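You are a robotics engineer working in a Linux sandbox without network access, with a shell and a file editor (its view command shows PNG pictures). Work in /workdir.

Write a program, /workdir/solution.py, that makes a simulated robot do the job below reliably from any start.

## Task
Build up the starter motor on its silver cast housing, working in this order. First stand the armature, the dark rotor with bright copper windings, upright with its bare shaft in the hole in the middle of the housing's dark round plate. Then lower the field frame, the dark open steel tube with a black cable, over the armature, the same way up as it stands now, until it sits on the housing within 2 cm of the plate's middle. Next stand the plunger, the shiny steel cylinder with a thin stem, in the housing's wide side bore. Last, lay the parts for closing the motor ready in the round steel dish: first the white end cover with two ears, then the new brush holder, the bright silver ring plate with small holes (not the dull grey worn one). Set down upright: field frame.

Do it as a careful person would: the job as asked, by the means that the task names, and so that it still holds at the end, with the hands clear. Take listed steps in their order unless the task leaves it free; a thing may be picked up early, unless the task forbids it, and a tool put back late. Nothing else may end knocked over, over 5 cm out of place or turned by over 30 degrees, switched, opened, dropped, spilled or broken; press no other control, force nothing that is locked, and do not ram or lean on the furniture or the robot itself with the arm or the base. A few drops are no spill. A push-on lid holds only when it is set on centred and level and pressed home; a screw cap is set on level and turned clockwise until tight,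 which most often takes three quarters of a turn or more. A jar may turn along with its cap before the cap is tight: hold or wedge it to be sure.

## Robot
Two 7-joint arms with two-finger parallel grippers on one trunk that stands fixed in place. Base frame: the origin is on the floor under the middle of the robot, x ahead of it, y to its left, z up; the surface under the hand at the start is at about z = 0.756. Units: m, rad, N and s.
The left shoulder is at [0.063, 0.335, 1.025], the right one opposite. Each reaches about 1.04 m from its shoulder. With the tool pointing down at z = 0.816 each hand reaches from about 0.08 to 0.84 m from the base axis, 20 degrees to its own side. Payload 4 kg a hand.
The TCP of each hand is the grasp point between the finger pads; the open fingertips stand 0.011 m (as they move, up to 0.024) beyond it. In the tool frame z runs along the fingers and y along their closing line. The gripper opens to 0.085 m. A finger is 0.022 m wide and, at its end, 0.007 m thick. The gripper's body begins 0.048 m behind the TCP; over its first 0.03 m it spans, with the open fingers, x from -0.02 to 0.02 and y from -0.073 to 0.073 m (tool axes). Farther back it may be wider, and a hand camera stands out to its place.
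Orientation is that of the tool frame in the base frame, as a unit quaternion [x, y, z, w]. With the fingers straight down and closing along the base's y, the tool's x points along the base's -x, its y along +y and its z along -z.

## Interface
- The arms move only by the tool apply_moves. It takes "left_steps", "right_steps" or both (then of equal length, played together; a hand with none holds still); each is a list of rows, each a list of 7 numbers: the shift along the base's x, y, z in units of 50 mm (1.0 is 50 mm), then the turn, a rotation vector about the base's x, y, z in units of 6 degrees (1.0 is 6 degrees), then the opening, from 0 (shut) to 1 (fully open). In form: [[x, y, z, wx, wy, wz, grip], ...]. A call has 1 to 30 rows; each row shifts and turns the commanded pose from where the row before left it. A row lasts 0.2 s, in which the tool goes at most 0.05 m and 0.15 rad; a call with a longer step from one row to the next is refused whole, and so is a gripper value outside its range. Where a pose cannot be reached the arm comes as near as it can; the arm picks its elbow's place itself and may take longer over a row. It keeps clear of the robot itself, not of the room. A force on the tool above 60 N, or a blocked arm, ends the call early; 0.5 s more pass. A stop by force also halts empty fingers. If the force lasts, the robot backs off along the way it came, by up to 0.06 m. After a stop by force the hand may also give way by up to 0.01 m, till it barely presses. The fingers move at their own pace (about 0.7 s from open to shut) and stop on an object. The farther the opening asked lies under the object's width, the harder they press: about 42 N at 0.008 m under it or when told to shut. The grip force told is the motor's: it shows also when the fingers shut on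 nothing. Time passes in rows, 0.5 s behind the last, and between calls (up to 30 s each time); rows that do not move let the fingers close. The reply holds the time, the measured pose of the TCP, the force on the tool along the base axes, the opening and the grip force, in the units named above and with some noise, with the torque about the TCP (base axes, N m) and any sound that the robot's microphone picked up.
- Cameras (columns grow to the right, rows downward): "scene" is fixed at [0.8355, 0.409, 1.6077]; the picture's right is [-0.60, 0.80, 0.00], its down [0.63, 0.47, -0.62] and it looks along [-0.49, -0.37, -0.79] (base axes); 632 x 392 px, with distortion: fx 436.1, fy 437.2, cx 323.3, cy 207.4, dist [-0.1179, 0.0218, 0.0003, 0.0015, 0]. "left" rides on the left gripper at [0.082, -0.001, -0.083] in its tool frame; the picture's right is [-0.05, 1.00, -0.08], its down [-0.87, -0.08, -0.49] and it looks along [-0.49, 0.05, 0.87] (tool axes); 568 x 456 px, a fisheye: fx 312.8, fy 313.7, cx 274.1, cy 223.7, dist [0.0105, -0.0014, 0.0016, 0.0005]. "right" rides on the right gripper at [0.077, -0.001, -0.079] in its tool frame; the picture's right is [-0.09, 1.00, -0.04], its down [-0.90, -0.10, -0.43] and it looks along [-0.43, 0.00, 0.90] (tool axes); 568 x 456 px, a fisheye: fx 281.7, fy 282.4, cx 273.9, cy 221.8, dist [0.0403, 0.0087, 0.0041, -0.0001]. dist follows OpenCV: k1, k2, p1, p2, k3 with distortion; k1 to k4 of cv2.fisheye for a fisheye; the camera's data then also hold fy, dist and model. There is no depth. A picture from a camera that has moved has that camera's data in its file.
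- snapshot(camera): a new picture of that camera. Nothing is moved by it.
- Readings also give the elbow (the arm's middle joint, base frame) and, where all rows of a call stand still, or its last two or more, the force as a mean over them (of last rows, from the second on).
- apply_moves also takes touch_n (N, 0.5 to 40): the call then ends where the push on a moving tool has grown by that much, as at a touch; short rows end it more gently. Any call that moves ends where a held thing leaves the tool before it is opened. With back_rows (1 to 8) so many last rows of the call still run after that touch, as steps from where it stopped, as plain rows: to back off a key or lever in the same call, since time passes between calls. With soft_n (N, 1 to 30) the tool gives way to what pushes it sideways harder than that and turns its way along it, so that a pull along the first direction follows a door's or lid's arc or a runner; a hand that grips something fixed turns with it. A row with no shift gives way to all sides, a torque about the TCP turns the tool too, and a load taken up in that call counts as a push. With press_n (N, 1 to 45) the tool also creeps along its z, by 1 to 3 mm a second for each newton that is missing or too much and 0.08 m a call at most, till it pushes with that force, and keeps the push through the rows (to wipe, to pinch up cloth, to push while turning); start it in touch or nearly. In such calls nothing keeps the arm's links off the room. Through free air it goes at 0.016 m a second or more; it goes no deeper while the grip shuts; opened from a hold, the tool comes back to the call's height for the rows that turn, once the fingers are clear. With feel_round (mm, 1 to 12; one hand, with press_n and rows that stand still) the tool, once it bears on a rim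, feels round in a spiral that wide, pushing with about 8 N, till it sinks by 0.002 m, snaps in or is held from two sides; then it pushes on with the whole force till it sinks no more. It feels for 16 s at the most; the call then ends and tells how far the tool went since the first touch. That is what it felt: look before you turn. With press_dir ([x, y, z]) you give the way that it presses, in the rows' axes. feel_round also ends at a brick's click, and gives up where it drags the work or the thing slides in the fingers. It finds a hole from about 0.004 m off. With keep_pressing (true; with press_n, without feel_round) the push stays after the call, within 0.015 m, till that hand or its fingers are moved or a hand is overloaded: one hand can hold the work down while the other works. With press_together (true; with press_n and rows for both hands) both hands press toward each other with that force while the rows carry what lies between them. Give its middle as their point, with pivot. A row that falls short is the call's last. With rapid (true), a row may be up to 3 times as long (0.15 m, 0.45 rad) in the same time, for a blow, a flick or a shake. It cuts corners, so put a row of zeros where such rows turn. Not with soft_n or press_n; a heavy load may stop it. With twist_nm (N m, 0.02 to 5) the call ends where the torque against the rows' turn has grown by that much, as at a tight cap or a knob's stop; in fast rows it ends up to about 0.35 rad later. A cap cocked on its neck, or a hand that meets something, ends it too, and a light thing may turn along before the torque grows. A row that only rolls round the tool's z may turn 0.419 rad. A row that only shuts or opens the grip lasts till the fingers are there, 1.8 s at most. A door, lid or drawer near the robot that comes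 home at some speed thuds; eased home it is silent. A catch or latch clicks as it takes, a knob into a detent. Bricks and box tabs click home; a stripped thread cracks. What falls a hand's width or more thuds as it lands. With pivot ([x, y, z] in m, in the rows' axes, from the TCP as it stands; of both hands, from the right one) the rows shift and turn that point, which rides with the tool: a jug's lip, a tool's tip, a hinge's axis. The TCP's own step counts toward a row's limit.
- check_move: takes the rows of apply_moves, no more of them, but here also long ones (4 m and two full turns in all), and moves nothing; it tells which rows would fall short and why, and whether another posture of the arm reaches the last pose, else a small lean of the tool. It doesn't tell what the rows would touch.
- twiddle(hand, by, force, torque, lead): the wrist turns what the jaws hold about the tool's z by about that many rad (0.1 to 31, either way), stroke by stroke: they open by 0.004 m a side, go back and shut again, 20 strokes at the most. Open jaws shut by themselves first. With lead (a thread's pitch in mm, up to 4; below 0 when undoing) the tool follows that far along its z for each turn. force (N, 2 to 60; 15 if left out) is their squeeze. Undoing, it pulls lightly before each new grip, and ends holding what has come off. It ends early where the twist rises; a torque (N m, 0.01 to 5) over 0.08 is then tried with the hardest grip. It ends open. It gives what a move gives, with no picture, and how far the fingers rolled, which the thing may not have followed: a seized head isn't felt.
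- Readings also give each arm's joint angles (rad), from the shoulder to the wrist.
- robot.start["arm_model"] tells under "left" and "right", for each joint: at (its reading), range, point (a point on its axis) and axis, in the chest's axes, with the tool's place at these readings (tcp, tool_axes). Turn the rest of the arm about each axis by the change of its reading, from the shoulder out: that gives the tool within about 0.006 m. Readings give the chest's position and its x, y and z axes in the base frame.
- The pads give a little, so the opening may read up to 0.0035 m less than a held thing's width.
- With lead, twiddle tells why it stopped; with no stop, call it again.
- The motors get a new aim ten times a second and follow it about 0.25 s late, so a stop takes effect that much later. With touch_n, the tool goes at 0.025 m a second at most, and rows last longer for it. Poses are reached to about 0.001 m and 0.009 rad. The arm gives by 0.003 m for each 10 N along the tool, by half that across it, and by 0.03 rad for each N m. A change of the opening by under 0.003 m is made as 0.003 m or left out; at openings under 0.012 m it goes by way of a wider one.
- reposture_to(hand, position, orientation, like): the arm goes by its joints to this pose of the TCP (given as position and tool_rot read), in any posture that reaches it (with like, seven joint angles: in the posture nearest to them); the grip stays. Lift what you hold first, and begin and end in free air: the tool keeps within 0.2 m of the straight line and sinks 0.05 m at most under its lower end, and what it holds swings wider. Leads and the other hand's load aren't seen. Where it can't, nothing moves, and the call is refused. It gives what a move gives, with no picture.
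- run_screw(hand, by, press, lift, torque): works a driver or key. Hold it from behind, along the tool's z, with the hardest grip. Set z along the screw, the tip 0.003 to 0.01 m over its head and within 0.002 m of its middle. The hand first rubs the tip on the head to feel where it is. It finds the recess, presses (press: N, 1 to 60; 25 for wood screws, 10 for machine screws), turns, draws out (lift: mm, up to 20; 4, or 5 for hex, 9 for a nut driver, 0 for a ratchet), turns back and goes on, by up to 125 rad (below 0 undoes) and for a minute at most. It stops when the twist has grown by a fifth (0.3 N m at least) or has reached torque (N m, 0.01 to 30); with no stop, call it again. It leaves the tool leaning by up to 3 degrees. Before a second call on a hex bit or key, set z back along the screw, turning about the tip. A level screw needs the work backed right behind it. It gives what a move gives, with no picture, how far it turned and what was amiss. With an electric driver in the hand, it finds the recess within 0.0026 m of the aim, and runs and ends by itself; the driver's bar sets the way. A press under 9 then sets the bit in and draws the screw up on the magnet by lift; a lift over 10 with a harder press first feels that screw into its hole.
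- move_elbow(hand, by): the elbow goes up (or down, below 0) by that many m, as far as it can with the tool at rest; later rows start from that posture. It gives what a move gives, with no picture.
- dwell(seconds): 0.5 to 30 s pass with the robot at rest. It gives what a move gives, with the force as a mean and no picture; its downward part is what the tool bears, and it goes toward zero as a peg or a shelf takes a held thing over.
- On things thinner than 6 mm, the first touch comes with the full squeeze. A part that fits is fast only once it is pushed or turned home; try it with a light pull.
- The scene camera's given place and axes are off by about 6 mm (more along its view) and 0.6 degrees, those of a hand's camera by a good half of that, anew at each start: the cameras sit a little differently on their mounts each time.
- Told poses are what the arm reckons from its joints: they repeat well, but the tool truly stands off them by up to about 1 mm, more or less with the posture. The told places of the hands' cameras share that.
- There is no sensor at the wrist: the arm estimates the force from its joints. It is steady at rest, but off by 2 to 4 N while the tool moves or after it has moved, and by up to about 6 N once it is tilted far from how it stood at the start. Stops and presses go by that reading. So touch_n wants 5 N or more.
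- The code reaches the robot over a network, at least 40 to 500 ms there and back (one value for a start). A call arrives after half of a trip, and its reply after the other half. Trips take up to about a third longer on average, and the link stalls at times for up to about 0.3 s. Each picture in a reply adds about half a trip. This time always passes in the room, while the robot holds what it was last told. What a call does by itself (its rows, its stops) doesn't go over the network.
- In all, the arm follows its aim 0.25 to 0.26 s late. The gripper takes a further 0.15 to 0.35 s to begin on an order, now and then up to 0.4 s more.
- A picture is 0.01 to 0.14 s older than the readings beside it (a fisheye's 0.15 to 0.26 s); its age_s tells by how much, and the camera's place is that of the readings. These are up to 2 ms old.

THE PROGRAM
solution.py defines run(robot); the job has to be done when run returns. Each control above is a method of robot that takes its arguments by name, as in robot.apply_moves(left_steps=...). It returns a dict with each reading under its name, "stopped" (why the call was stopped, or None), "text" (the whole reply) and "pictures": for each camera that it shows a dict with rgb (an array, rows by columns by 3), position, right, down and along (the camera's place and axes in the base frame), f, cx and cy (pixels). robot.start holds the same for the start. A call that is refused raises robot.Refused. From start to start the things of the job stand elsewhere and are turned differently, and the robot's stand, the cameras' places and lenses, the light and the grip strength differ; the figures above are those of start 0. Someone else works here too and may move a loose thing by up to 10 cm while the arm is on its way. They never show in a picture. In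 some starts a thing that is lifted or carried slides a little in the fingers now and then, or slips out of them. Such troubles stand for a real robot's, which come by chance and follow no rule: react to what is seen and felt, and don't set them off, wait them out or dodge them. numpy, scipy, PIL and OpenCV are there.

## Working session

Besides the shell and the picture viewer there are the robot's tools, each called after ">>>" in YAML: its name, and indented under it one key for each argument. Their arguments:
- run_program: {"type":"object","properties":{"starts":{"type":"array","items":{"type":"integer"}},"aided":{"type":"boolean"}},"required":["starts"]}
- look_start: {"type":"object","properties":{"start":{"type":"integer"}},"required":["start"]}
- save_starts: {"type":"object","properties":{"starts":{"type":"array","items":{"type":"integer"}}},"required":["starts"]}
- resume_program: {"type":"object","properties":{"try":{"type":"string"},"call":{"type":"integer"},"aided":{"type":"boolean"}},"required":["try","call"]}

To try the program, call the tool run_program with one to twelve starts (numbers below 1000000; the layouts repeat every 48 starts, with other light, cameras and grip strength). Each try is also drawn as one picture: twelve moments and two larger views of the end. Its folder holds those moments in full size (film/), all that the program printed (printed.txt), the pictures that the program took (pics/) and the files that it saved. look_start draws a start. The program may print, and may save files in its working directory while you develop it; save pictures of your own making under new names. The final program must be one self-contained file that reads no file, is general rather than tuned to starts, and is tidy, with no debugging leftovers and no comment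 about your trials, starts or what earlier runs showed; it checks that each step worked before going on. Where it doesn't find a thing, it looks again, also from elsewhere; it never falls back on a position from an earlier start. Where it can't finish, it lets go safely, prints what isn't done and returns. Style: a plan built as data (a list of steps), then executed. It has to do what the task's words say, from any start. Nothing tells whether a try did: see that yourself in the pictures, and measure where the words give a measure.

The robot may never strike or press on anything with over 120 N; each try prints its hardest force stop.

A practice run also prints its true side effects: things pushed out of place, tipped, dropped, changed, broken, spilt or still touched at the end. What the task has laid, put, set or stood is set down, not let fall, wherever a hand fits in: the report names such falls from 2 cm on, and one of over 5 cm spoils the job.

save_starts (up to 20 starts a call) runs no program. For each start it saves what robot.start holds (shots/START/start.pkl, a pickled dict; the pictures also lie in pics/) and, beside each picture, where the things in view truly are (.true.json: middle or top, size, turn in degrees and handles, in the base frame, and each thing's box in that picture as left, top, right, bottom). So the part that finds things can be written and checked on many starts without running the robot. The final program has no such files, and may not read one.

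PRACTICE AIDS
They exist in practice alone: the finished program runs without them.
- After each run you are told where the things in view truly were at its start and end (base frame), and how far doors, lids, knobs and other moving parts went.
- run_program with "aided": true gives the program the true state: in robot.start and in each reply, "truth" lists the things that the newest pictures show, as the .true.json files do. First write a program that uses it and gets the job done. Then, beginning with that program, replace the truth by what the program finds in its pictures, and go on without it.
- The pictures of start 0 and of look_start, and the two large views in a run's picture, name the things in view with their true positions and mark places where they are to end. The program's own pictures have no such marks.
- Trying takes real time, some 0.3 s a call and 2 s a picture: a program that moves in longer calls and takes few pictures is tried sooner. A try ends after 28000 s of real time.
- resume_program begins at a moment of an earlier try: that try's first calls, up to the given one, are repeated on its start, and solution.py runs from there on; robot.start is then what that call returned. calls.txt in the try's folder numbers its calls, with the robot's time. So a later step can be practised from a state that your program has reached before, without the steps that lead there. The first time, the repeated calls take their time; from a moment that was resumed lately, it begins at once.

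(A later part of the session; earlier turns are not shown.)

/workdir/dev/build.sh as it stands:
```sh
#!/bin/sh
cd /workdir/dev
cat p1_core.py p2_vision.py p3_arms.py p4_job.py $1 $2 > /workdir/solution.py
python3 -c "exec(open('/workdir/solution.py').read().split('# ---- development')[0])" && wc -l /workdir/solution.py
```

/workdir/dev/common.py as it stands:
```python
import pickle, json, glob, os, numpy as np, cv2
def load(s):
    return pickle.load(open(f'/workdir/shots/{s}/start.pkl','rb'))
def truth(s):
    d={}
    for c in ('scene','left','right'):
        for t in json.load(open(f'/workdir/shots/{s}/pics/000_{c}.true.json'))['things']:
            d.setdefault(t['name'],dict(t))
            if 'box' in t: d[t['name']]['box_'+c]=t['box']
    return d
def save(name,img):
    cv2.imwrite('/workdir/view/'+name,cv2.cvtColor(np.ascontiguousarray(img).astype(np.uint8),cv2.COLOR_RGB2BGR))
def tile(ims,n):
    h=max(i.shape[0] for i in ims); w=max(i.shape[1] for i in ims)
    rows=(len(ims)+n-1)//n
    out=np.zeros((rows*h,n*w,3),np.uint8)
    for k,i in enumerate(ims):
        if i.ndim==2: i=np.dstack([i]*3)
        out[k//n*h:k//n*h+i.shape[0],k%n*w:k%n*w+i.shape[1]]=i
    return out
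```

```bash
cd /workdir/dev; cat p1_core.py; ./build.sh; awk 'length>120' ../solution.py | wc -l; python3 -m pyflakes ../solution.py 2>&1 | head
```

```text
"""Builds up the starter motor on its housing and lays the closing parts in the dish."""
from contextlib import suppress
from dataclasses import dataclass, field
from itertools import combinations, product

import cv2
import numpy as np
from scipy import ndimage
from scipy.linalg import block_diag
from scipy.optimize import brute
from scipy.signal import correlate
from scipy.sparse import coo_matrix
from scipy.sparse.csgraph import connected_components
from scipy.spatial.distance import cdist
from scipy.spatial.transform import Rotation

MM = 0.001
UP = np.array([0.0, 0.0, 1.0])


class Trouble(Exception):
    """A step did not go as it should."""


# ---------------------------------------------------------------- geometry

def unit(v):
    v = np.asarray(v, float)
    return v / np.maximum(np.linalg.norm(v, axis=-1, keepdims=True), 1e-12)


def length(v):
    return float(np.linalg.norm(v))


def wrap(degrees):
    return (degrees + 180.0) % 360.0 - 180.0


def bearing(v):
    return float(np.degrees(np.arctan2(v[1], v[0])))


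def heading(degrees):
    angle = np.radians(degrees)
    return np.stack([np.cos(angle), np.sin(angle), np.zeros_like(angle)], -1)


def angle_between(a, b):
    return float(np.degrees(np.arctan2(length(np.cross(a, b)), np.dot(a, b))))


def turn(axis, degrees):
    return Rotation.from_rotvec(unit(axis) * degrees, degrees=True).as_matrix()


def swing(a, b):
    """The smallest rotation that takes direction a to direction b."""
    axis = np.cross(a, b)
    if length(axis) < 1e-9:
        axis = np.cross(a, [0.6, 0.8, 0.0])
    return turn(axis, angle_between(a, b))


def attitude(yaw, pitch=0.0):
    """Tool axes: fingers down, camera side towards yaw; a pitch above 0 lowers the camera."""
    return turn(UP, yaw) @ turn([0, 1, 0], pitch) @ np.diag([1.0, -1.0, -1.0])


@dataclass
class Pose:
    at: np.ndarray
    axes: np.ndarray = field(default_factory=lambda: np.eye(3))

    def __matmul__(self, other):
        return Pose(self.at + self.axes @ other.at, self.axes @ other.axes)

    def __call__(self, points):
        return np.asarray(points) @ self.axes.T + self.at

    @property
    def z(self):
        return self.axes[:, 2]

    def inverse(self):
        return Pose(-self.axes.T @ self.at, self.axes.T)

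    def shifted(self, by):
        return Pose(self.at + by, self.axes)

    def at_height(self, z):
        return Pose(np.array([self.at[0], self.at[1], z]), self.axes)

    def along(self, distance):
        return self.at + distance * self.z

    def turned(self, rotation, pivot):
        return Pose(pivot + rotation @ (self.at - pivot), rotation @ self.axes)

    def near(self, other, distance, degrees):
        twist = Rotation.from_matrix(self.axes.T @ other.axes).magnitude()
        return length(self.at - other.at) < distance and np.degrees(twist) < degrees

    def balls(self, balls):
        """Balls (x, y, z, radius), given in mm in this frame, in m in the outer one."""
        balls = np.reshape(balls, (-1, 4)) * MM
        return np.column_stack([self(balls[:, :3]), balls[:, 3]])


def small_motion(six):
    return Pose(np.array(six[:3], float), Rotation.from_rotvec(six[3:6]).as_matrix())


# ---------------------------------------------------------------- cameras

def sample(image, pixels):
    """An image's values at a grid of pixel positions."""
    return cv2.remap(image, pixels.astype(np.float32), None, cv2.INTER_LINEAR)


class View:
    """One picture, with the pose and the lens of its camera."""

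    def __init__(self, picture, side, correction=None):
        self.side = side
        self.rgb = np.ascontiguousarray(picture["rgb"], np.uint8)
        self.tone = np.log(cv2.GaussianBlur(self.rgb.astype(np.float32), (0, 0), 0.7) + 30)
        self.clear = np.zeros(self.rgb.shape[:2], np.float32)
        self.clear[4:-4, 4:-4] = 1
        axes = np.column_stack([picture["right"], picture["down"], picture["along"]])
        self.told = Pose(np.array(picture["position"], float), Rotation.from_matrix(axes).as_matrix())
        self.pose = self.told @ correction if correction else self.told
        self.focal = np.array([picture["f"], picture.get("fy", picture["f"])])
        self.middle = np.array([picture["cx"], picture["cy"]])
        self.dist = np.array(picture.get("dist", np.zeros(5)), float)
        self.fisheye = picture.get("model") == "fisheye"
        row, column = np.indices(self.clear.shape)
        self.clear[np.hypot(column - self.middle[0], row - self.middle[1]) > self.focal[0]] = 0

    def blank(self, corners):
        """Leave out what a convex body with these corners hides."""
        edges = np.linspace(corners[:, None], corners[None], 6).reshape(-1, 3)
        cv2.fillConvexPoly(self.clear, cv2.convexHull(self.project(edges).round().astype(np.int32)), 0)

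    def blank_balls(self, balls):
        """Leave out what these balls (x, y, z, radius) hide."""
        sizes = 1.2 * self.focal[0] * balls[:, 3] / np.linalg.norm(balls[:, :3] - self.pose.at, axis=1)
        for pixel, size in zip(self.project(balls[:, :3]), sizes):
            cv2.circle(self.clear, pixel.round().astype(int).tolist(), int(size) + 3, 0, -1)

    def project(self, points):
        x, y, z = np.moveaxis((points - self.pose.at) @ self.pose.axes, -1, 0)
        k = self.dist
        if self.fisheye:
            r = np.maximum(np.hypot(x, y), 1e-9)
            t = np.minimum(np.arctan2(r, z), 1.6)
            s = t * t
            gain = t * (1 + s * (k[0] + s * (k[1] + s * (k[2] + s * k[3])))) / r
            u, v = x * gain, y * gain
        else:
            z = np.maximum(z, 0.7 * np.hypot(x, y) + 1e-9)
            x, y = x / z, y / z
            s = x * x + y * y
            gain = 1 + s * (k[0] + s * (k[1] + s * k[4]))
            u = x * gain + 2 * k[2] * x * y + k[3] * (s + 2 * x * x)
            v = y * gain + 2 * k[3] * x * y + k[2] * (s + 2 * y * y)
        return np.stack([u, v], -1) * self.focal + self.middle

    def drift(self, later, point, radius):
        """How far what lies round point has moved across the picture in a later view from the same place."""
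        pixel, scale = self.project(point).tolist(), length(point - self.pose.at) / self.focal[0]
        half = int(radius / scale)
        patch = cv2.getRectSubPix(self.rgb, (2 * half, 2 * half), pixel)
        area = cv2.getRectSubPix(later.rgb, (4 * half, 4 * half), pixel)
        corner = cv2.minMaxLoc(cv2.matchTemplate(area, patch, cv2.TM_CCOEFF_NORMED))[3]
        return self.pose.axes[:, :2] @ np.subtract(corner, half) * scale

    def rays(self, pixels):
        """Directions through pixels of a hand's fisheye, in the camera's own axes."""
        uv = (pixels - self.middle) / self.focal
        bent = np.linalg.norm(uv, axis=-1, keepdims=True)
        k, t = self.dist, bent
        for _ in range(12):
            s = t * t
            t = bent / (1 + s * (k[0] + s * (k[1] + s * (k[2] + s * k[3]))))
        return np.concatenate([unit(uv) * np.sin(t), np.cos(t)], -1)


def feature_tracks(views):
    """Spots seen in three views or more: for each sighting its view, its spot and its ray."""
    sift = cv2.SIFT_create(1500, contrastThreshold=0.012, enable_precise_upscale=True)
    found = [sift.detectAndCompute(cv2.cvtColor(v.rgb, cv2.COLOR_RGB2GRAY), None) for v in views]
    rays = [v.rays(np.array([k.pt for k in keys])) for v, (keys, _) in zip(views, found)]
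    first = np.cumsum([0] + [len(r) for r in rays])
    links = []
    for a, b in combinations(range(len(views)), 2):
        matches = cv2.BFMatcher().knnMatch(found[a][1], found[b][1], k=2)
        pairs = [(m.queryIdx, m.trainIdx) for m, n in matches if m.distance < 0.75 * n.distance]
        i, j = np.array(pairs, int).reshape(-1, 2).T
        ray_a, ray_b = rays[a][i] @ views[a].told.axes.T, rays[b][j] @ views[b].told.axes.T
        base = views[b].told.at - views[a].told.at
        meet = np.abs(np.sum(unit(np.cross(base, ray_a)) * ray_b, 1)) < 0.06
        meet &= (ray_a - ray_b) @ base > 0
        links.append(np.column_stack([first[a] + i[meet], first[b] + j[meet]]))
    links = np.vstack(links)
    graph = coo_matrix((np.ones(len(links)), tuple(links.T)), shape=(first[-1], first[-1]))
    spot = connected_components(graph, directed=False)[1]
    view = np.repeat(np.arange(len(views)), np.diff(first))
    once = np.unique(spot * len(views) + view, return_index=True)[1]
    once = once[np.bincount(spot[once])[spot[once]] >= 3]
    return view[once], np.unique(spot[once], return_inverse=True)[1], np.vstack(rays)[once]


def sums(index, values, count):
    total = np.zeros((count, *values.shape[1:]))
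    np.add.at(total, index, values)
    return total


def adjust_bundle(views):
    """How far each camera truly stood off its told pose (six numbers a view), and the spots seen."""
    view, spot, ray = feature_tracks(views)
    if len(spot) < 200:
        raise Trouble("the hands' cameras show too little to be calibrated")
    count, spots, pixel = len(views), spot.max() + 1, 1 / views[0].focal[0]
    same_camera = np.array([[a.side == b.side for a in views] for b in views])
    mount_error = np.diag(np.square([0.003, 0.003, 0.008, 0.006, 0.006, 0.006]))
    arm_error = np.diag(np.square([0.0004] * 3 + [0.001] * 3))
    prior = np.linalg.inv(np.kron(same_camera, mount_error) + np.kron(np.eye(count), arm_error))
    offsets, weight = np.zeros((count, 6)), np.ones(len(spot))
    for limit in np.array([10, 6, 3, 2, 1, 1, 0.6, 0.6, 0.6, 0.6]) * pixel:
        poses = [v.told @ small_motion(six) for v, six in zip(views, offsets)]
        eye, axes = np.array([p.at for p in poses])[view], np.array([p.axes for p in poses])[view]
        sight = np.einsum("nij,nj->ni", axes, ray)
        across = (np.eye(3) - sight[:, :, None] * sight[:, None, :]) * weight[:, None, None]
        points = np.linalg.solve(sums(spot, across, spots) + 1e-12 * np.eye(3),
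                                 sums(spot, across @ eye[:, :, None], spots))[:, :, 0]
        local = np.einsum("nji,nj->ni", axes, points[spot] - eye)
        depth, seen = np.linalg.norm(local, axis=1), unit(local)
        miss = np.linalg.norm(seen - ray, axis=1)
        trust = 1 / (1 + (miss / limit) ** 2)
        weight = (trust / depth) ** 2
        gain = (trust / (0.4 * pixel))[:, None, None]
        by_shift = (np.eye(3) - seen[:, :, None] * seen[:, None, :]) / depth[:, None, None]
        by_spot = gain * (axes @ by_shift)
        by_view = -gain * np.concatenate([by_shift, np.cross(np.eye(3), seen[:, None, :])], 1)
        residue = gain * (seen - ray)[:, :, None]
        coupling = np.zeros((spots, count, 6, 3))
        coupling[spot, view] = by_view @ by_spot.mT
        coupling = coupling.reshape(spots, -1, 3)
        reduced = coupling @ np.linalg.inv(sums(spot, by_spot @ by_spot.mT, spots) + 1e-3 * np.eye(3))
        stiffness = (block_diag(*sums(view, by_view @ by_view.mT, count)) + prior
                     - np.tensordot(reduced, coupling, ([0, 2], [0, 2])))
        pull = (sums(view, by_view @ residue, count).ravel() + prior @ offsets.ravel()
                - (reduced @ sums(spot, by_spot @ residue, spots)).sum(0).ravel())
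        offsets -= np.linalg.solve(stiffness, pull).reshape(count, 6)
    return offsets, points[sums(spot, miss > pixel, spots) == 0]
1502 /workdir/solution.py
0
python3.13: No module named pyflakes
```

>>> run_program:
  starts: [201,206,211,216,221,226,231,236,241,246]

```text
start 201: the program ran to its end; ended at 477 s after 232 calls; force stops 0; side effects: none; picture: runs/051_start201/film.png
truly, at the start (base frame, m): armature middle [0.613, -0.383, 0.86], turned 158.0 degrees; housing bearing bore top [0.547, -0.042, 0.794], turned -84.0 degrees; field frame middle [0.521, 0.206, 0.822], turned 100.0 degrees; field frame seat top [0.547, -0.042, 0.836], turned -84.0 degrees; solenoid plunger middle [0.426, -0.151, 0.766], turned -82.0 degrees; end cover middle [0.398, 0.305, 0.773], turned 175.0 degrees; screw dish top [0.348, 0.453, 0.768], turned -164.0 degrees; brush holder middle [0.365, 0.188, 0.764], turned -93.0 degrees; field lead middle [0.553, 0.263, 0.796]; number three carbon brush middle [0.367, 0.208, 0.763], slid to -0.0 (shut 0.0, open 0.007); number one carbon brush middle [0.364, 0.167, 0.763], slid to -0.0 (shut 0.0, open 0.007); number four carbon brush middle [0.344, 0.189, 0.763], slid to -0.0 (shut 0.0, open 0.007); shift lever middle [0.497, 0.051, 0.789], turned to -0.0 degrees (shut 0.0, open 25.0); drive housing middle [0.524, 0.003, 0.797], turned -84.0 degrees; steel parts dish middle [0.348, 0.453, 0.775], turned -164.0 degrees; nut driver middle [0.57, 0.503, 0.768], turned -120.0 degrees
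truly, at the end (base frame, m): armature middle [0.547, -0.041, 0.9], turned -161.0 degrees; housing bearing bore top [0.547, -0.042, 0.794], turned -84.0 degrees; field frame middle [0.554, -0.039, 0.904], turned 28.0 degrees; field frame seat top [0.547, -0.042, 0.836], turned -84.0 degrees; solenoid plunger middle [0.492, 0.06, 0.823], turned -62.0 degrees; plunger bore top [0.492, 0.06, 0.772], turned -84.0 degrees; end cover middle [0.337, 0.47, 0.787], turned 42.0 degrees; screw dish top [0.348, 0.453, 0.768], turned -164.0 degrees; brush holder middle [0.36, 0.429, 0.795], turned -133.0 degrees; empty pail middle [0.436, 0.709, 0.883], turned 101.0 degrees; empty pail handle middle [0.421, 0.791, 0.916], turned to -0.0 degrees (shut 0.0, open 236.0); number three carbon brush middle [0.373, 0.443, 0.804], slid to -0.0 (shut 0.0, open 0.007); number four carbon brush middle [0.343, 0.438, 0.804], slid to -0.0 (shut 0.0, open 0.007); number two carbon brush middle [0.376, 0.42, 0.785], slid to -0.0 (shut 0.0, open 0.007); number one carbon brush middle [0.347, 0.415, 0.785], slid to -0.0 (shut 0.0, open 0.007); steel parts dish middle [0.348, 0.453, 0.775], turned -164.0 degrees
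truly, parts that move: number three carbon brush slides from 0 (shut) to 7 (open) mm: -0 at the start, -0 to -0 on the way, -0 at the end; number one carbon brush slides from 0 (shut) to 7 (open) mm: -0 at the start, -0 to -0 on the way, -0 at the end; number four carbon brush slides from 0 (shut) to 7 (open) mm: -0 at the start, -0 to -0 on the way, -0 at the end; shift lever turns from 0 (shut) to 25 (open) degrees: -0 at the start, -0 to -0 on the way, -0 at the end; empty pail handle turns from 0 (shut) to 236 (open) degrees: -0 at the start, -0 to -0 on the way, -0 at the end; number two carbon brush slides from 0 (shut) to 7 (open) mm: -0 at the start, -0 to -0 on the way, -0 at the end
done: stand the armature in the hole of the housing's plate
done: lower the field frame over the armature
done: stand the plunger in the side bore
lay the end cover in the dish: the end cover has slipped from the fingers
done: lay the end cover in the dish
done: lay the new brush holder in the dish

start 206: the program ran to its end; ended at 407 s after 192 calls; force stops 0; side effects: none; picture: runs/051_start206/film.png
truly, at the start (base frame, m): armature middle [0.581, -0.334, 0.862], turned -6.0 degrees; housing bearing bore top [0.547, -0.11, 0.797], turned -86.0 degrees; field frame middle [0.519, 0.163, 0.824], turned -107.0 degrees; field frame seat top [0.547, -0.11, 0.839], turned -86.0 degrees; solenoid plunger middle [0.421, -0.214, 0.768], turned -85.0 degrees; plunger bore top [0.497, -0.006, 0.775], turned -86.0 degrees; end cover middle [0.594, 0.282, 0.776], turned -160.0 degrees; screw dish top [0.388, 0.334, 0.771], turned 87.0 degrees; brush holder middle [0.4, 0.136, 0.766], turned -60.0 degrees; field lead middle [0.465, 0.125, 0.798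]; number two carbon brush middle [0.418, 0.146, 0.765], slid to -0.0 (shut 0.0, open 0.007); number three carbon brush middle [0.389, 0.154, 0.765], slid to -0.0 (shut 0.0, open 0.007); steel parts dish middle [0.388, 0.334, 0.778], turned 87.0 degrees; shift lever middle [0.501, -0.016, 0.792], turned to -0.0 degrees (shut 0.0, open 25.0); drive housing middle [0.526, -0.065, 0.8], turned -86.0 degrees
truly, at the end (base frame, m): armature middle [0.548, -0.11, 0.902], turned 24.0 degrees; housing bearing bore top [0.547, -0.11, 0.797], turned -86.0 degrees; field frame middle [0.553, -0.115, 0.906], turned -49.0 degrees; field frame seat top [0.547, -0.11, 0.839], turned -86.0 degrees; solenoid plunger middle [0.496, -0.006, 0.826], turned -64.0 degrees; plunger bore top [0.496, -0.007, 0.775], turned -86.0 degrees; end cover middle [0.378, 0.352, 0.79], turned -166.0 degrees; screw dish top [0.388, 0.334, 0.771], turned 87.0 degrees; brush holder middle [0.401, 0.31, 0.797], turned -97.0 degrees; empty pail handle middle [0.376, 0.698, 0.906], turned to -0.0 degrees (shut 0.0, open 236.0); empty pail middle [0.445, 0.664, 0.876], turned 154.0 degrees; number three carbon brush middle [0.403, 0.329, 0.805], slid to -0.0 (shut 0.0, open 0.007); number four carbon brush middle [0.382, 0.308, 0.805], slid to -0.0 (shut 0.0, open 0.007); number two carbon brush middle [0.42, 0.312, 0.787], slid to -0.0 (shut 0.0, open 0.007); steel parts dish middle [0.388, 0.334, 0.778], turned 87.0 degrees; number one carbon brush middle [0.399, 0.291, 0.787], slid to -0.0 (shut 0.0, open 0.007)
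truly, parts that move: number two carbon brush slides from 0 (shut) to 7 (open) mm: -0 at the start, -0 to -0 on the way, -0 at the end; number three carbon brush slides from 0 (shut) to 7 (open) mm: -0 at the start, -0 to -0 on the way, -0 at the end; shift lever turns from 0 (shut) to 25 (open) degrees: -0 at the start, -0 to -0 on the way, -0 at the end; number one carbon brush slides from 0 (shut) to 7 (open) mm: -0 at the start, -0 to -0 on the way, -0 at the end; number four carbon brush slides from 0 (shut) to 7 (open) mm: -0 at the start, -0 to -0 on the way, -0 at the end; empty pail handle turns from 0 (shut) to 236 (open) degrees: -0 at the start, -0 to -0 on the way, -0 at the end
done: stand the armature in the hole of the housing's plate
done: lower the field frame over the armature
done: stand the plunger in the side bore
done: lay the end cover in the dish
done: lay the new brush holder in the dish

start 211: the program ran to its end; ended at 405 s after 187 calls; force stops 0; side effects: none; picture: runs/051_start211/film.png
truly, at the start (base frame, m): armature middle [0.525, -0.443, 0.869], turned -163.0 degrees; housing bearing bore top [0.544, -0.106, 0.804], turned -92.0 degrees; field frame middle [0.543, 0.165, 0.831], turned -92.0 degrees; field frame seat top [0.544, -0.106, 0.846], turned -92.0 degrees; solenoid plunger middle [0.409, -0.197, 0.775], turned -90.0 degrees; end cover middle [0.778, 0.375, 0.783], turned -100.0 degrees; screw dish top [0.406, 0.36, 0.778], turned -73.0 degrees; brush holder middle [0.422, 0.166, 0.773], turned 8.0 degrees; drive housing middle [0.528, -0.058, 0.807], turned -92.0 degrees; field lead middle [0.501, 0.115, 0.805]; number two carbon brush middle [0.42, 0.187, 0.772], slid to -0.0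 (shut 0.0, open 0.007); number one carbon brush middle [0.443, 0.169, 0.772], slid to -0.0 (shut 0.0, open 0.007); steel parts dish middle [0.406, 0.36, 0.785], turned -73.0 degrees
truly, at the end (base frame, m): armature middle [0.544, -0.106, 0.909], turned -119.0 degrees; housing bearing bore top [0.545, -0.106, 0.804], turned -92.0 degrees; field frame middle [0.55, -0.111, 0.913], turned -53.0 degrees; field frame seat top [0.545, -0.106, 0.846], turned -92.0 degrees; solenoid plunger middle [0.504, 0.002, 0.833], turned -70.0 degrees; plunger bore top [0.504, 0.002, 0.782], turned -92.0 degrees; end cover middle [0.395, 0.376, 0.797], turned 14.0 degrees; screw dish top [0.406, 0.36, 0.778], turned -73.0 degrees; brush holder middle [0.419, 0.336, 0.804], turned -16.0 degrees; empty pail middle [0.538, 0.685, 0.887], turned 73.0 degrees; empty pail handle middle [0.561, 0.761, 0.918], turned to -0.0 degrees (shut 0.0, open 236.0); number two carbon brush middle [0.428, 0.353, 0.812], slid to -0.0 (shut 0.0, open 0.007); number three carbon brush middle [0.401, 0.342, 0.812], slid to -0.0 (shut 0.0, open 0.007); steel parts dish middle [0.406, 0.36, 0.785], turned -73.0 degrees; number one carbon brush middle [0.437, 0.331, 0.794], slid to -0.0 (shut 0.0, open 0.007); number four carbon brush middle [0.41, 0.32, 0.794], slid to -0.0 (shut 0.0, open 0.007)
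truly, parts that move: number two carbon brush slides from 0 (shut) to 7 (open) mm: -0 at the start, -0 to -0 on the way, -0 at the end; number one carbon brush slides from 0 (shut) to 7 (open) mm: -0 at the start, -0 to -0 on the way, -0 at the end; shift lever turns from 0 (shut) to 25 (open) degrees: -0 at the start, -0 to -0 on the way, -0 at the end; number three carbon brush slides from 0 (shut) to 7 (open) mm: -0 at the start, -0 to -0 on the way, -0 at the end; empty pail handle turns from 0 (shut) to 236 (open) degrees: -0 at the start, -0 to -0 on the way, -0 at the end; number four carbon brush slides from 0 (shut) to 7 (open) mm: -0 at the start, -0 to -0 on the way, -0 at the end
done: stand the armature in the hole of the housing's plate
done: lower the field frame over the armature
done: stand the plunger in the side bore
done: lay the end cover in the dish
done: lay the new brush holder in the dish

start 216: the program ran to its end; ended at 462 s after 198 calls; force stops 0; side effects: none; picture: runs/051_start216/film.png
truly, at the start (base frame, m): armature middle [0.407, -0.403, 0.86], turned 134.0 degrees; housing bearing bore top [0.548, -0.144, 0.795], turned -94.0 degrees; field frame middle [0.584, 0.097, 0.822], turned -2.0 degrees; field frame seat top [0.548, -0.144, 0.837], turned -94.0 degrees; solenoid plunger middle [0.409, -0.231, 0.766], turned -92.0 degrees; plunger bore top [0.511, -0.035, 0.773], turned -94.0 degrees; end cover middle [0.647, 0.262, 0.774], turned 165.0 degrees; screw dish top [0.488, 0.275, 0.769], turned -82.0 degrees; brush holder middle [0.458, 0.109, 0.764], turned 130.0 degrees; drive housing middle [0.533, -0.097, 0.798], turned -94.0 degrees; number one carbon brush middle [0.445, 0.125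, 0.763], slid to -0.0 (shut 0.0, open 0.007); number four carbon brush middle [0.474, 0.122, 0.763], slid to -0.0 (shut 0.0, open 0.007); number two carbon brush middle [0.442, 0.095, 0.763], slid to -0.0 (shut 0.0, open 0.007); number three carbon brush middle [0.472, 0.093, 0.763], slid to -0.0 (shut 0.0, open 0.007); steel parts dish middle [0.488, 0.275, 0.776], turned -82.0 degrees; shift lever middle [0.514, -0.045, 0.79], turned to -0.0 degrees (shut 0.0, open 25.0)
truly, at the end (base frame, m): armature middle [0.548, -0.145, 0.9], turned 164.0 degrees; housing bearing bore top [0.548, -0.144, 0.795], turned -94.0 degrees; field frame middle [0.554, -0.15, 0.904], turned -45.0 degrees; field frame seat top [0.548, -0.144, 0.837], turned -94.0 degrees; solenoid plunger middle [0.511, -0.034, 0.824], turned -71.0 degrees; plunger bore top [0.511, -0.035, 0.773], turned -94.0 degrees; end cover middle [0.478, 0.292, 0.788], turned -165.0 degrees; screw dish top [0.488, 0.275, 0.769], turned -82.0 degrees; brush holder middle [0.505, 0.251, 0.795], turned 91.0 degrees; empty pail middle [0.55, 0.669, 0.879], turned 67.0 degrees; number one carbon brush middle [0.504, 0.27, 0.803], slid to -0.0 (shut 0.0, open 0.007); field lead middle [0.561, -0.215, 0.877]
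truly, parts that move: number one carbon brush slides from 0 (shut) to 7 (open) mm: -0 at the start, -0 to -0 on the way, -0 at the end; number four carbon brush slides from 0 (shut) to 7 (open) mm: -0 at the start, -0 to -0 on the way, -0 at the end; number two carbon brush slides from 0 (shut) to 7 (open) mm: -0 at the start, -0 to -0 on the way, -0 at the end; number three carbon brush slides from 0 (shut) to 7 (open) mm: -0 at the start, -0 to -0 on the way, -0 at the end; shift lever turns from 0 (shut) to 25 (open) degrees: -0 at the start, -0 to -0 on the way, -0 at the end; empty pail handle turns from 0 (shut) to 236 (open) degrees: -0 at the start, -0 to -0 on the way, -0 at the end
done: stand the armature in the hole of the housing's plate
done: lower the field frame over the armature
done: stand the plunger in the side bore
done: lay the end cover in the dish
done: lay the new brush holder in the dish

start 221: the program ran to its end; ended at 464 s after 195 calls; force stops 0; side effects: none; picture: runs/051_start221/film.png
truly, at the start (base frame, m): armature middle [0.534, -0.288, 0.873], turned 31.0 degrees; housing bearing bore top [0.606, -0.056, 0.808], turned -87.0 degrees; field frame middle [0.624, 0.193, 0.835], turned 177.0 degrees; field frame seat top [0.606, -0.056, 0.85], turned -87.0 degrees; solenoid plunger middle [0.479, -0.159, 0.779], turned -85.0 degrees; end cover middle [0.648, 0.344, 0.787], turned 3.0 degrees; screw dish top [0.462, 0.442, 0.782], turned 107.0 degrees; brush holder middle [0.479, 0.157, 0.777], turned -154.0 degrees; drive housing middle [0.586, -0.01, 0.811], turned -87.0 degrees; number four carbon brush middle [0.47, 0.176, 0.776], slid to -0.0 (shut 0.0, open 0.007); field lead middle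 [0.575, 0.237, 0.809]; number three carbon brush middle [0.498, 0.166, 0.776], slid to -0.0 (shut 0.0, open 0.007); steel parts dish middle [0.462, 0.442, 0.789], turned 107.0 degrees
truly, at the end (base frame, m): armature middle [0.606, -0.056, 0.913], turned 1.0 degrees; housing bearing bore top [0.606, -0.056, 0.808], turned -87.0 degrees; field frame middle [0.599, -0.057, 0.917], turned -165.0 degrees; field frame seat top [0.606, -0.056, 0.85], turned -87.0 degrees; solenoid plunger middle [0.556, 0.048, 0.837], turned -65.0 degrees; plunger bore top [0.557, 0.048, 0.786], turned -87.0 degrees; end cover middle [0.453, 0.459, 0.801], turned 15.0 degrees; screw dish top [0.462, 0.443, 0.782], turned 108.0 degrees; brush holder middle [0.476, 0.419, 0.808], turned 167.0 degrees; number one carbon brush middle [0.458, 0.424, 0.816], slid to -0.0 (shut 0.0, open 0.007); number four carbon brush middle [0.485, 0.437, 0.816], slid to -0.0 (shut 0.0, open 0.007); number two carbon brush middle [0.468, 0.403, 0.798], slid to -0.0 (shut 0.0, open 0.007); number three carbon brush middle [0.495, 0.415, 0.798], slid to -0.0 (shut 0.0, open 0.007); empty pail middle [0.485, 0.78, 0.895], turned 109.0 degrees; steel parts dish middle [0.462, 0.443, 0.789], turned 108.0 degrees
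truly, parts that move: number four carbon brush slides from 0 (shut) to 7 (open) mm: -0 at the start, -0 to -0 on the way, -0 at the end; number three carbon brush slides from 0 (shut) to 7 (open) mm: -0 at the start, -0 to -0 on the way, -0 at the end; number two carbon brush slides from 0 (shut) to 7 (open) mm: -0 at the start, -0 to -0 on the way, -0 at the end; shift lever turns from 0 (shut) to 25 (open) degrees: -0 at the start, -0 to -0 on the way, -0 at the end; number one carbon brush slides from 0 (shut) to 7 (open) mm: -0 at the start, -0 to -0 on the way, -0 at the end
done: stand the armature in the hole of the housing's plate
done: lower the field frame over the armature
done: stand the plunger in the side bore
done: lay the end cover in the dish
done: lay the new brush holder in the dish

start 226: the program ran to its end; ended at 428 s after 202 calls; force stops 0; side effects: none; picture: runs/051_start226/film.png
truly, at the start (base frame, m): armature middle [0.49, -0.403, 0.866], turned -27.0 degrees; housing bearing bore top [0.555, -0.085, 0.801], turned -92.0 degrees; field frame middle [0.571, 0.138, 0.828], turned -87.0 degrees; field frame seat top [0.555, -0.085, 0.843], turned -92.0 degrees; solenoid plunger middle [0.42, -0.176, 0.772], turned -90.0 degrees; end cover middle [0.607, 0.269, 0.78], turned -12.0 degrees; screw dish top [0.474, 0.444, 0.775], turned 34.0 degrees; brush holder middle [0.421, 0.169, 0.77], turned 103.0 degrees; number one carbon brush middle [0.416, 0.189, 0.769], slid to -0.0 (shut 0.0, open 0.007); number four carbon brush middle [0.441, 0.174, 0.769], slid to -0.0 (shut 0.0, open 0.007); field lead middle [0.533, 0.085, 0.802]; shift lever middle [0.518, 0.013, 0.796], turned to -0.0 degrees (shut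 0.0, open 25.0); drive housing middle [0.539, -0.037, 0.804], turned -92.0 degrees; steel parts dish middle [0.474, 0.444, 0.782], turned 34.0 degrees
truly, at the end (base frame, m): armature middle [0.556, -0.085, 0.906], turned 3.0 degrees; housing bearing bore top [0.555, -0.085, 0.801], turned -92.0 degrees; field frame middle [0.561, -0.091, 0.91], turned -53.0 degrees; field frame seat top [0.555, -0.085, 0.843], turned -92.0 degrees; solenoid plunger middle [0.515, 0.024, 0.83], turned -69.0 degrees; plunger bore top [0.515, 0.023, 0.779], turned -92.0 degrees; end cover middle [0.463, 0.462, 0.794], turned -134.0 degrees; screw dish top [0.473, 0.445, 0.775], turned 34.0 degrees; brush holder middle [0.486, 0.423, 0.801], turned 67.0 degrees; empty pail middle [0.531, 0.695, 0.888], turned 102.0 degrees; number two carbon brush middle [0.467, 0.427, 0.809], slid to -0.0 (shut 0.0, open 0.007); number one carbon brush middle [0.493, 0.441, 0.809], slid to -0.0 (shut 0.0, open 0.007); number three carbon brush middle [0.478, 0.406, 0.791], slid to -0.0 (shut 0.0, open 0.007); number four carbon brush middle [0.504, 0.42, 0.791], slid to -0.0 (shut 0.0, open 0.007); steel parts dish middle [0.473, 0.445, 0.782], turned 34.0 degrees
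truly, parts that move: number one carbon brush slides from 0 (shut) to 7 (open) mm: -0 at the start, -0 to -0 on the way, -0 at the end; number four carbon brush slides from 0 (shut) to 7 (open) mm: -0 at the start, -0 to -0 on the way, -0 at the end; shift lever turns from 0 (shut) to 25 (open) degrees: -0 at the start, -0 to -0 on the way, -0 at the end; number two carbon brush slides from 0 (shut) to 7 (open) mm: -0 at the start, -0 to -0 on the way, -0 at the end; empty pail handle turns from 0 (shut) to 236 (open) degrees: -0 at the start, -0 to -0 on the way, -0 at the end; number three carbon brush slides from 0 (shut) to 7 (open) mm: -0 at the start, -0 to -0 on the way, -0 at the end
done: stand the armature in the hole of the housing's plate
done: lower the field frame over the armature
done: stand the plunger in the side bore
lay the end cover in the dish: the end cover is not where it was
done: lay the end cover in the dish
done: lay the new brush holder in the dish

start 231: the program ran to its end; ended at 453 s after 203 calls; force stops 0; side effects: none; picture: runs/051_start231/film.png
truly, at the start (base frame, m): armature middle [0.409, -0.473, 0.875], turned 88.0 degrees; housing bearing bore top [0.557, -0.147, 0.809], turned -92.0 degrees; field frame middle [0.474, 0.153, 0.837], turned 176.0 degrees; field frame seat top [0.557, -0.147, 0.851], turned -92.0 degrees; solenoid plunger middle [0.422, -0.239, 0.781], turned -90.0 degrees; end cover middle [0.669, 0.243, 0.788], turned -89.0 degrees; screw dish top [0.439, 0.35, 0.783], turned 101.0 degrees; brush holder middle [0.412, 0.034, 0.779], turned -94.0 degrees; drive housing middle [0.541, -0.1, 0.812], turned -92.0 degrees; shift lever middle [0.52, -0.049, 0.804], turned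 to -0.0 degrees (shut 0.0, open 25.0); field lead middle [0.426, 0.196, 0.811]; number two carbon brush middle [0.433, 0.033, 0.778], slid to -0.0 (shut 0.0, open 0.007); number three carbon brush middle [0.414, 0.055, 0.778], slid to -0.0 (shut 0.0, open 0.007); steel parts dish middle [0.439, 0.35, 0.79], turned 101.0 degrees
truly, at the end (base frame, m): armature middle [0.557, -0.147, 0.915], turned 123.0 degrees; housing bearing bore top [0.557, -0.148, 0.809], turned -91.0 degrees; field frame middle [0.564, -0.142, 0.919], turned 44.0 degrees; field frame seat top [0.557, -0.148, 0.851], turned -91.0 degrees; solenoid plunger middle [0.517, -0.039, 0.838], turned -68.0 degrees; plunger bore top [0.517, -0.04, 0.787], turned -91.0 degrees; end cover middle [0.429, 0.367, 0.802], turned -135.0 degrees; screw dish top [0.439, 0.351, 0.783], turned 101.0 degrees; brush holder middle [0.456, 0.327, 0.809], turned -90.0 degrees; empty pail handle middle [0.546, 0.729, 0.92], turned to -0.0 degrees (shut 0.0, open 236.0); empty pail middle [0.557, 0.652, 0.889], turned 98.0 degrees; number three carbon brush middle [0.456, 0.346, 0.817], slid to -0.0 (shut 0.0, open 0.007); number four carbon brush middle [0.436, 0.323, 0.816], slid to -0.0 (shut 0.0, open 0.007); number two carbon brush middle [0.475, 0.33, 0.801], slid to -0.0 (shut 0.0, open 0.007); steel parts dish middle [0.439, 0.351, 0.79], turned 101.0 degrees; number one carbon brush middle [0.456, 0.308, 0.8], slid to -0.0 (shut 0.0, open 0.007)
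truly, parts that move: shift lever turns from 0 (shut) to 25 (open) degrees: -0 at the start, -0 to -0 on the way, -0 at the end; number two carbon brush slides from 0 (shut) to 7 (open) mm: -0 at the start, -0 to -0 on the way, -0 at the end; number three carbon brush slides from 0 (shut) to 7 (open) mm: -0 at the start, -0 to -0 on the way, -0 at the end; number four carbon brush slides from 0 (shut) to 7 (open) mm: -0 at the start, -0 to -0 on the way, -0 at the end; number one carbon brush slides from 0 (shut) to 7 (open) mm: -0 at the start, -0 to -0 on the way, -0 at the end; empty pail handle turns from 0 (shut) to 236 (open) degrees: -0 at the start, -0 to -0 on the way, -0 at the end
done: stand the armature in the hole of the housing's plate
done: lower the field frame over the armature
done: stand the plunger in the side bore
done: lay the end cover in the dish
done: lay the new brush holder in the dish

start 236: the program ran to its end; ended at 435 s after 202 calls; force stops 0; side effects: none; picture: runs/051_start236/film.png
truly, at the start (base frame, m): armature middle [0.563, -0.278, 0.864], turned 86.0 degrees; housing bearing bore top [0.615, -0.122, 0.799], turned -92.0 degrees; field frame middle [0.661, 0.163, 0.826], turned -110.0 degrees; field frame seat top [0.615, -0.122, 0.841], turned -92.0 degrees; solenoid plunger middle [0.479, -0.213, 0.77], turned -91.0 degrees; plunger bore top [0.576, -0.014, 0.777], turned -92.0 degrees; end cover middle [0.717, 0.299, 0.778], turned -93.0 degrees; screw dish top [0.565, 0.32, 0.773], turned -167.0 degrees; brush holder middle [0.519, 0.142, 0.768], turned 170.0 degrees; number one carbon brush middle [0.498, 0.146, 0.767], slid to -0.0 (shut 0.0, open 0.007); number four carbon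 brush middle [0.523, 0.163, 0.767], slid to -0.0 (shut 0.0, open 0.007); field lead middle [0.606, 0.128, 0.8]; drive housing middle [0.599, -0.075, 0.802], turned -92.0 degrees; steel parts dish middle [0.565, 0.32, 0.78], turned -167.0 degrees
truly, at the end (base frame, m): armature middle [0.615, -0.122, 0.904], turned 70.0 degrees; housing bearing bore top [0.615, -0.122, 0.799], turned -92.0 degrees; field frame middle [0.609, -0.125, 0.908], turned -155.0 degrees; field frame seat top [0.615, -0.122, 0.841], turned -92.0 degrees; solenoid plunger middle [0.576, -0.014, 0.828], turned -70.0 degrees; end cover middle [0.556, 0.337, 0.792], turned -136.0 degrees; screw dish top [0.565, 0.32, 0.773], turned -167.0 degrees; brush holder middle [0.577, 0.294, 0.799], turned 147.0 degrees; empty pail handle middle [0.562, 0.736, 0.913], turned to -0.0 degrees (shut 0.0, open 236.0); empty pail middle [0.617, 0.678, 0.882], turned 134.0 degrees; number one carbon brush middle [0.561, 0.305, 0.808], slid to -0.0 (shut 0.0, open 0.007); number four carbon brush middle [0.59, 0.307, 0.808], slid to -0.0 (shut 0.0, open 0.007)
truly, parts that move: number one carbon brush slides from 0 (shut) to 7 (open) mm: -0 at the start, -0 to -0 on the way, -0 at the end; number four carbon brush slides from 0 (shut) to 7 (open) mm: -0 at the start, -0 to -0 on the way, -0 at the end; number three carbon brush slides from 0 (shut) to 7 (open) mm: -0 at the start, -0 to -0 on the way, -0 at the end; shift lever turns from 0 (shut) to 25 (open) degrees: -0 at the start, -0 to -0 on the way, -0 at the end; empty pail handle turns from 0 (shut) to 236 (open) degrees: -0 at the start, -0 to -0 on the way, -0 at the end; number two carbon brush slides from 0 (shut) to 7 (open) mm: -0 at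 the start, -0 to -0 on the way, -0 at the end; impact wrench anvil turns from 0 (shut) to 360 (open) degrees: 0 at the start, 0 to 0 on the way, 0 at the end
done: stand the armature in the hole of the housing's plate
done: lower the field frame over the armature
done: stand the plunger in the side bore
done: lay the end cover in the dish
done: lay the new brush holder in the dish

start 241: the program ran to its end; ended at 513 s after 206 calls; force stops 0; side effects: none; picture: runs/051_start241/film.png
truly, at the start (base frame, m): armature middle [0.489, -0.387, 0.87], turned 131.0 degrees; housing bearing bore top [0.516, -0.132, 0.804], turned -96.0 degrees; field frame middle [0.53, 0.108, 0.832], turned 80.0 degrees; field frame seat top [0.516, -0.132, 0.846], turned -96.0 degrees; solenoid plunger middle [0.374, -0.213, 0.776], turned -95.0 degrees; end cover middle [0.622, 0.277, 0.783], turned -106.0 degrees; screw dish top [0.448, 0.347, 0.778], turned 118.0 degrees; brush holder middle [0.408, 0.121, 0.774], turned -143.0 degrees; drive housing middle [0.503, -0.083, 0.807], turned -96.0 degrees; shift lever middle [0.486, -0.031, 0.799], turned to -0.0 degrees (shut 0.0, open 25.0); number four carbon brush middle [0.395, 0.138, 0.773], slid to -0.0 (shut 0.0, open 0.007); number three carbon brush middle [0.425, 0.133, 0.773], slid to -0.0 (shut 0.0, open 0.007); field lead middle [0.579, 0.151, 0.806]; steel parts dish middle [0.448, 0.347, 0.785], turned 118.0 degrees; six by eighty-five millimetre hex bolt middle [0.696, -0.319, 0.768], turned 71.0 degrees
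truly, at the end (base frame, m): armature middle [0.516, -0.131, 0.91], turned 162.0 degrees; housing bearing bore top [0.516, -0.132, 0.804], turned -96.0 degrees; field frame middle [0.523, -0.127, 0.914], turned 29.0 degrees; field frame seat top [0.516, -0.132, 0.846], turned -96.0 degrees; solenoid plunger middle [0.484, -0.021, 0.833], turned -73.0 degrees; end cover middle [0.437, 0.365, 0.797], turned -135.0 degrees; screw dish top [0.447, 0.348, 0.778], turned 118.0 degrees; brush holder middle [0.463, 0.323, 0.804], turned -170.0 degrees; empty pail middle [0.554, 0.672, 0.882], turned 82.0 degrees; empty pail handle middle [0.564, 0.747, 0.912], turned to -0.0 degrees (shut 0.0, open 236.0); number four carbon brush middle [0.463, 0.343, 0.812], slid to -0.0 (shut 0.0, open 0.007); number one carbon brush middle [0.443, 0.321, 0.811], slid to -0.0 (shut 0.0, open 0.007); steel parts dish middle [0.447, 0.348, 0.785], turned 118.0 degrees; number three carbon brush middle [0.482, 0.327, 0.796], slid to -0.0 (shut 0.0, open 0.007); number two carbon brush middle [0.463, 0.305, 0.795], slid to -0.0 (shut 0.0, open 0.007); foil seal middle [0.693, -0.453, 0.834], its own corners [[0.685, -0.416, 0.833], [0.665, -0.479, 0.834], [0.701, -0.49, 0.833], [0.721, -0.428, 0.834]], 100% lying open
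truly, parts that move: shift lever turns from 0 (shut) to 25 (open) degrees: -0 at the start, -0 to -0 on the way, -0 at the end; number four carbon brush slides from 0 (shut) to 7 (open) mm: -0 at the start, -0 to -0 on the way, -0 at the end; number three carbon brush slides from 0 (shut) to 7 (open) mm: -0 at the start, -0 to -0 on the way, -0 at the end; number two carbon brush slides from 0 (shut) to 7 (open) mm: -0 at the start, -0 to -0 on the way, -0 at the end; number one carbon brush slides from 0 (shut) to 7 (open) mm: -0 at the start, -0 to -0 on the way, -0 at the end; empty pail handle turns from 0 (shut) to 236 (open) degrees: -0 at the start, -0 to -0 on the way, -0 at the end; scrap pail handle turns from 0 (shut) to 236 (open) degrees: -0 at the start, -0 to -0 on the way, -0 at the end
done: stand the armature in the hole of the housing's plate
done: lower the field frame over the armature
done: stand the plunger in the side bore
lay the end cover in the dish: the end cover is not where it was
done: lay the end cover in the dish
done: lay the new brush holder in the dish

start 246: the program ran to its end; ended at 796 s after 353 calls; force stops 0; side effects: none; picture: runs/051_start246/film.png
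truly, at the start (base frame, m): armature middle [0.488, -0.393, 0.872], turned 38.0 degrees; housing bearing bore top [0.564, -0.141, 0.806], turned -96.0 degrees; field frame middle [0.605, 0.077, 0.834], turned 166.0 degrees; field frame seat top [0.564, -0.141, 0.848], turned -96.0 degrees; solenoid plunger middle [0.421, -0.222, 0.778], turned -95.0 degrees; plunger bore top [0.532, -0.03, 0.784], turned -96.0 degrees; end cover middle [0.681, 0.263, 0.785], turned -81.0 degrees; screw dish top [0.516, 0.396, 0.78], turned 42.0 degrees; brush holder middle [0.43, 0.104, 0.776], turned 70.0 degrees; drive housing middle [0.551, -0.093, 0.809], turned -96.0 degrees; number two carbon brush middle [0.41, 0.111, 0.775], slid to -0.0 (shut 0.0, open 0.007); number one carbon brush middle [0.437, 0.124, 0.775], slid to -0.0 (shut 0.0, open 0.007); field lead middle [0.565, 0.129, 0.808]
truly, at the end (base frame, m): armature middle [0.569, -0.143, 0.912], turned -57.0 degrees; housing bearing bore top [0.569, -0.144, 0.806], turned -94.0 degrees; field frame middle [0.562, -0.147, 0.916], turned -154.0 degrees; field frame seat top [0.569, -0.144, 0.848], turned -94.0 degrees; solenoid plunger middle [0.534, -0.034, 0.835], turned -72.0 degrees; plunger bore top [0.534, -0.034, 0.784], turned -94.0 degrees; end cover middle [0.506, 0.414, 0.799], turned -134.0 degrees; screw dish top [0.516, 0.396, 0.78], turned 42.0 degrees; brush holder middle [0.531, 0.372, 0.809], turned 42.0 degrees; empty pail middle [0.592, 0.694, 0.893], turned 60.0 degrees; number two carbon brush middle [0.518, 0.385, 0.819], slid to -0.0 (shut 0.0, open 0.007); number one carbon brush middle [0.546, 0.387, 0.811], slid to -0.0 (shut 0.0, open 0.007); number three carbon brush middle [0.515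, 0.359, 0.805], slid to -0.0 (shut 0.0, open 0.007); empty pail handle middle [0.633, 0.766, 0.925], turned to -0.0 degrees (shut 0.0, open 236.0); steel parts dish middle [0.516, 0.396, 0.787], turned 42.0 degrees; number four carbon brush middle [0.544, 0.36, 0.797], slid to -0.0 (shut 0.0, open 0.007)
truly, parts that move: number two carbon brush slides from 0 (shut) to 7 (open) mm: -0 at the start, -0 to -0 on the way, -0 at the end; number one carbon brush slides from 0 (shut) to 7 (open) mm: -0 at the start, -0 to -0 on the way, -0 at the end; number four carbon brush slides from 0 (shut) to 7 (open) mm: -0 at the start, -0 to -0 on the way, -0 at the end; number three carbon brush slides from 0 (shut) to 7 (open) mm: -0 at the start, -0 to -0 on the way, -0 at the end; shift lever turns from 0 (shut) to 25 (open) degrees: -0 at the start, -0 to -0 on the way, -0 at the end; empty pail handle turns from 0 (shut) to 236 (open) degrees: -0 at the start, -0 to -0 on the way, -0 at the end
stand the armature in the hole of the housing's plate: the armature has slipped from the fingers
stand the armature in the hole of the housing's plate: the armature does not go down into its seat
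done: stand the armature in the hole of the housing's plate
done: lower the field frame over the armature
done: stand the plunger in the side bore
lay the end cover in the dish: the fingers did not close on the end cover
done: lay the end cover in the dish
done: lay the new brush holder in the dish
```

```bash
cd /workdir/dev; cp ../solution.py clean_v1.py; ls ../runs/051_start246 ../runs/051_start246/film; cat sheet.py | head -30
```

```text
../runs/051_start246:
calls.txt
film
film.png
pics
printed.txt
solution.py

../runs/051_start246/film:
00_0s.png
01_26s.png
02_65s.png
03_113s.png
04_144s.png
05_183s.png
06_248s.png
07_313s.png
08_389s.png
09_484s.png
10_645s.png
11_796s.png
import sys
from common import *
d=sorted(glob.glob(f'/workdir/runs/{int(sys.argv[1]):03d}_*'))[0]
F=sorted(glob.glob(d+'/pics/*.png'))
if len(sys.argv)==2: print(' '.join(os.path.basename(f)[:-4] for f in F));sys.exit()
sc=float(sys.argv[2]);sel=[]
for a in sys.argv[3:]:
    lo,hi=(a.split('-')+[a])[:2];sel+=[f for f in F if int(lo)<=int(os.path.basename(f).split('_')[0])<=int(hi)]
ims=[]
for f in sel:
    im=cv2.resize(cv2.imread(f)[...,::-1],None,fx=sc,fy=sc,interpolation=cv2.INTER_AREA if sc<1 else cv2.INTER_CUBIC).copy();cv2.putText(im,os.path.basename(f)[:-4],(5,16),0,.5,(255,255,0),2);ims.append(im)
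save('a.png',tile(ims,min(len(ims),int(1750//ims[0].shape[1]))))
```

```bash
cd /workdir/dev; cat > ends.py <<'EOF'
import sys
from common import *
ims=[]
for d in sorted(glob.glob(f'/workdir/runs/{int(sys.argv[1]):03d}_*')):
    f=sorted(glob.glob(d+'/film/*.png'))[-1]
    im=cv2.imread(f)[...,::-1];h,w=im.shape[:2]
    im=cv2.resize(im[int(.1*h):int(.95*h),int(.3*w):int(.78*w)],(350,390),interpolation=cv2.INTER_CUBIC).copy()
    cv2.putText(im,d.split('_')[-1],(5,16),0,.55,(255,255,0),2);ims.append(im)
save('a.png',tile(ims,5 if len(ims)<=10 else 4))
EOF
python3 ends.py 51
```

```text
(no output)
```

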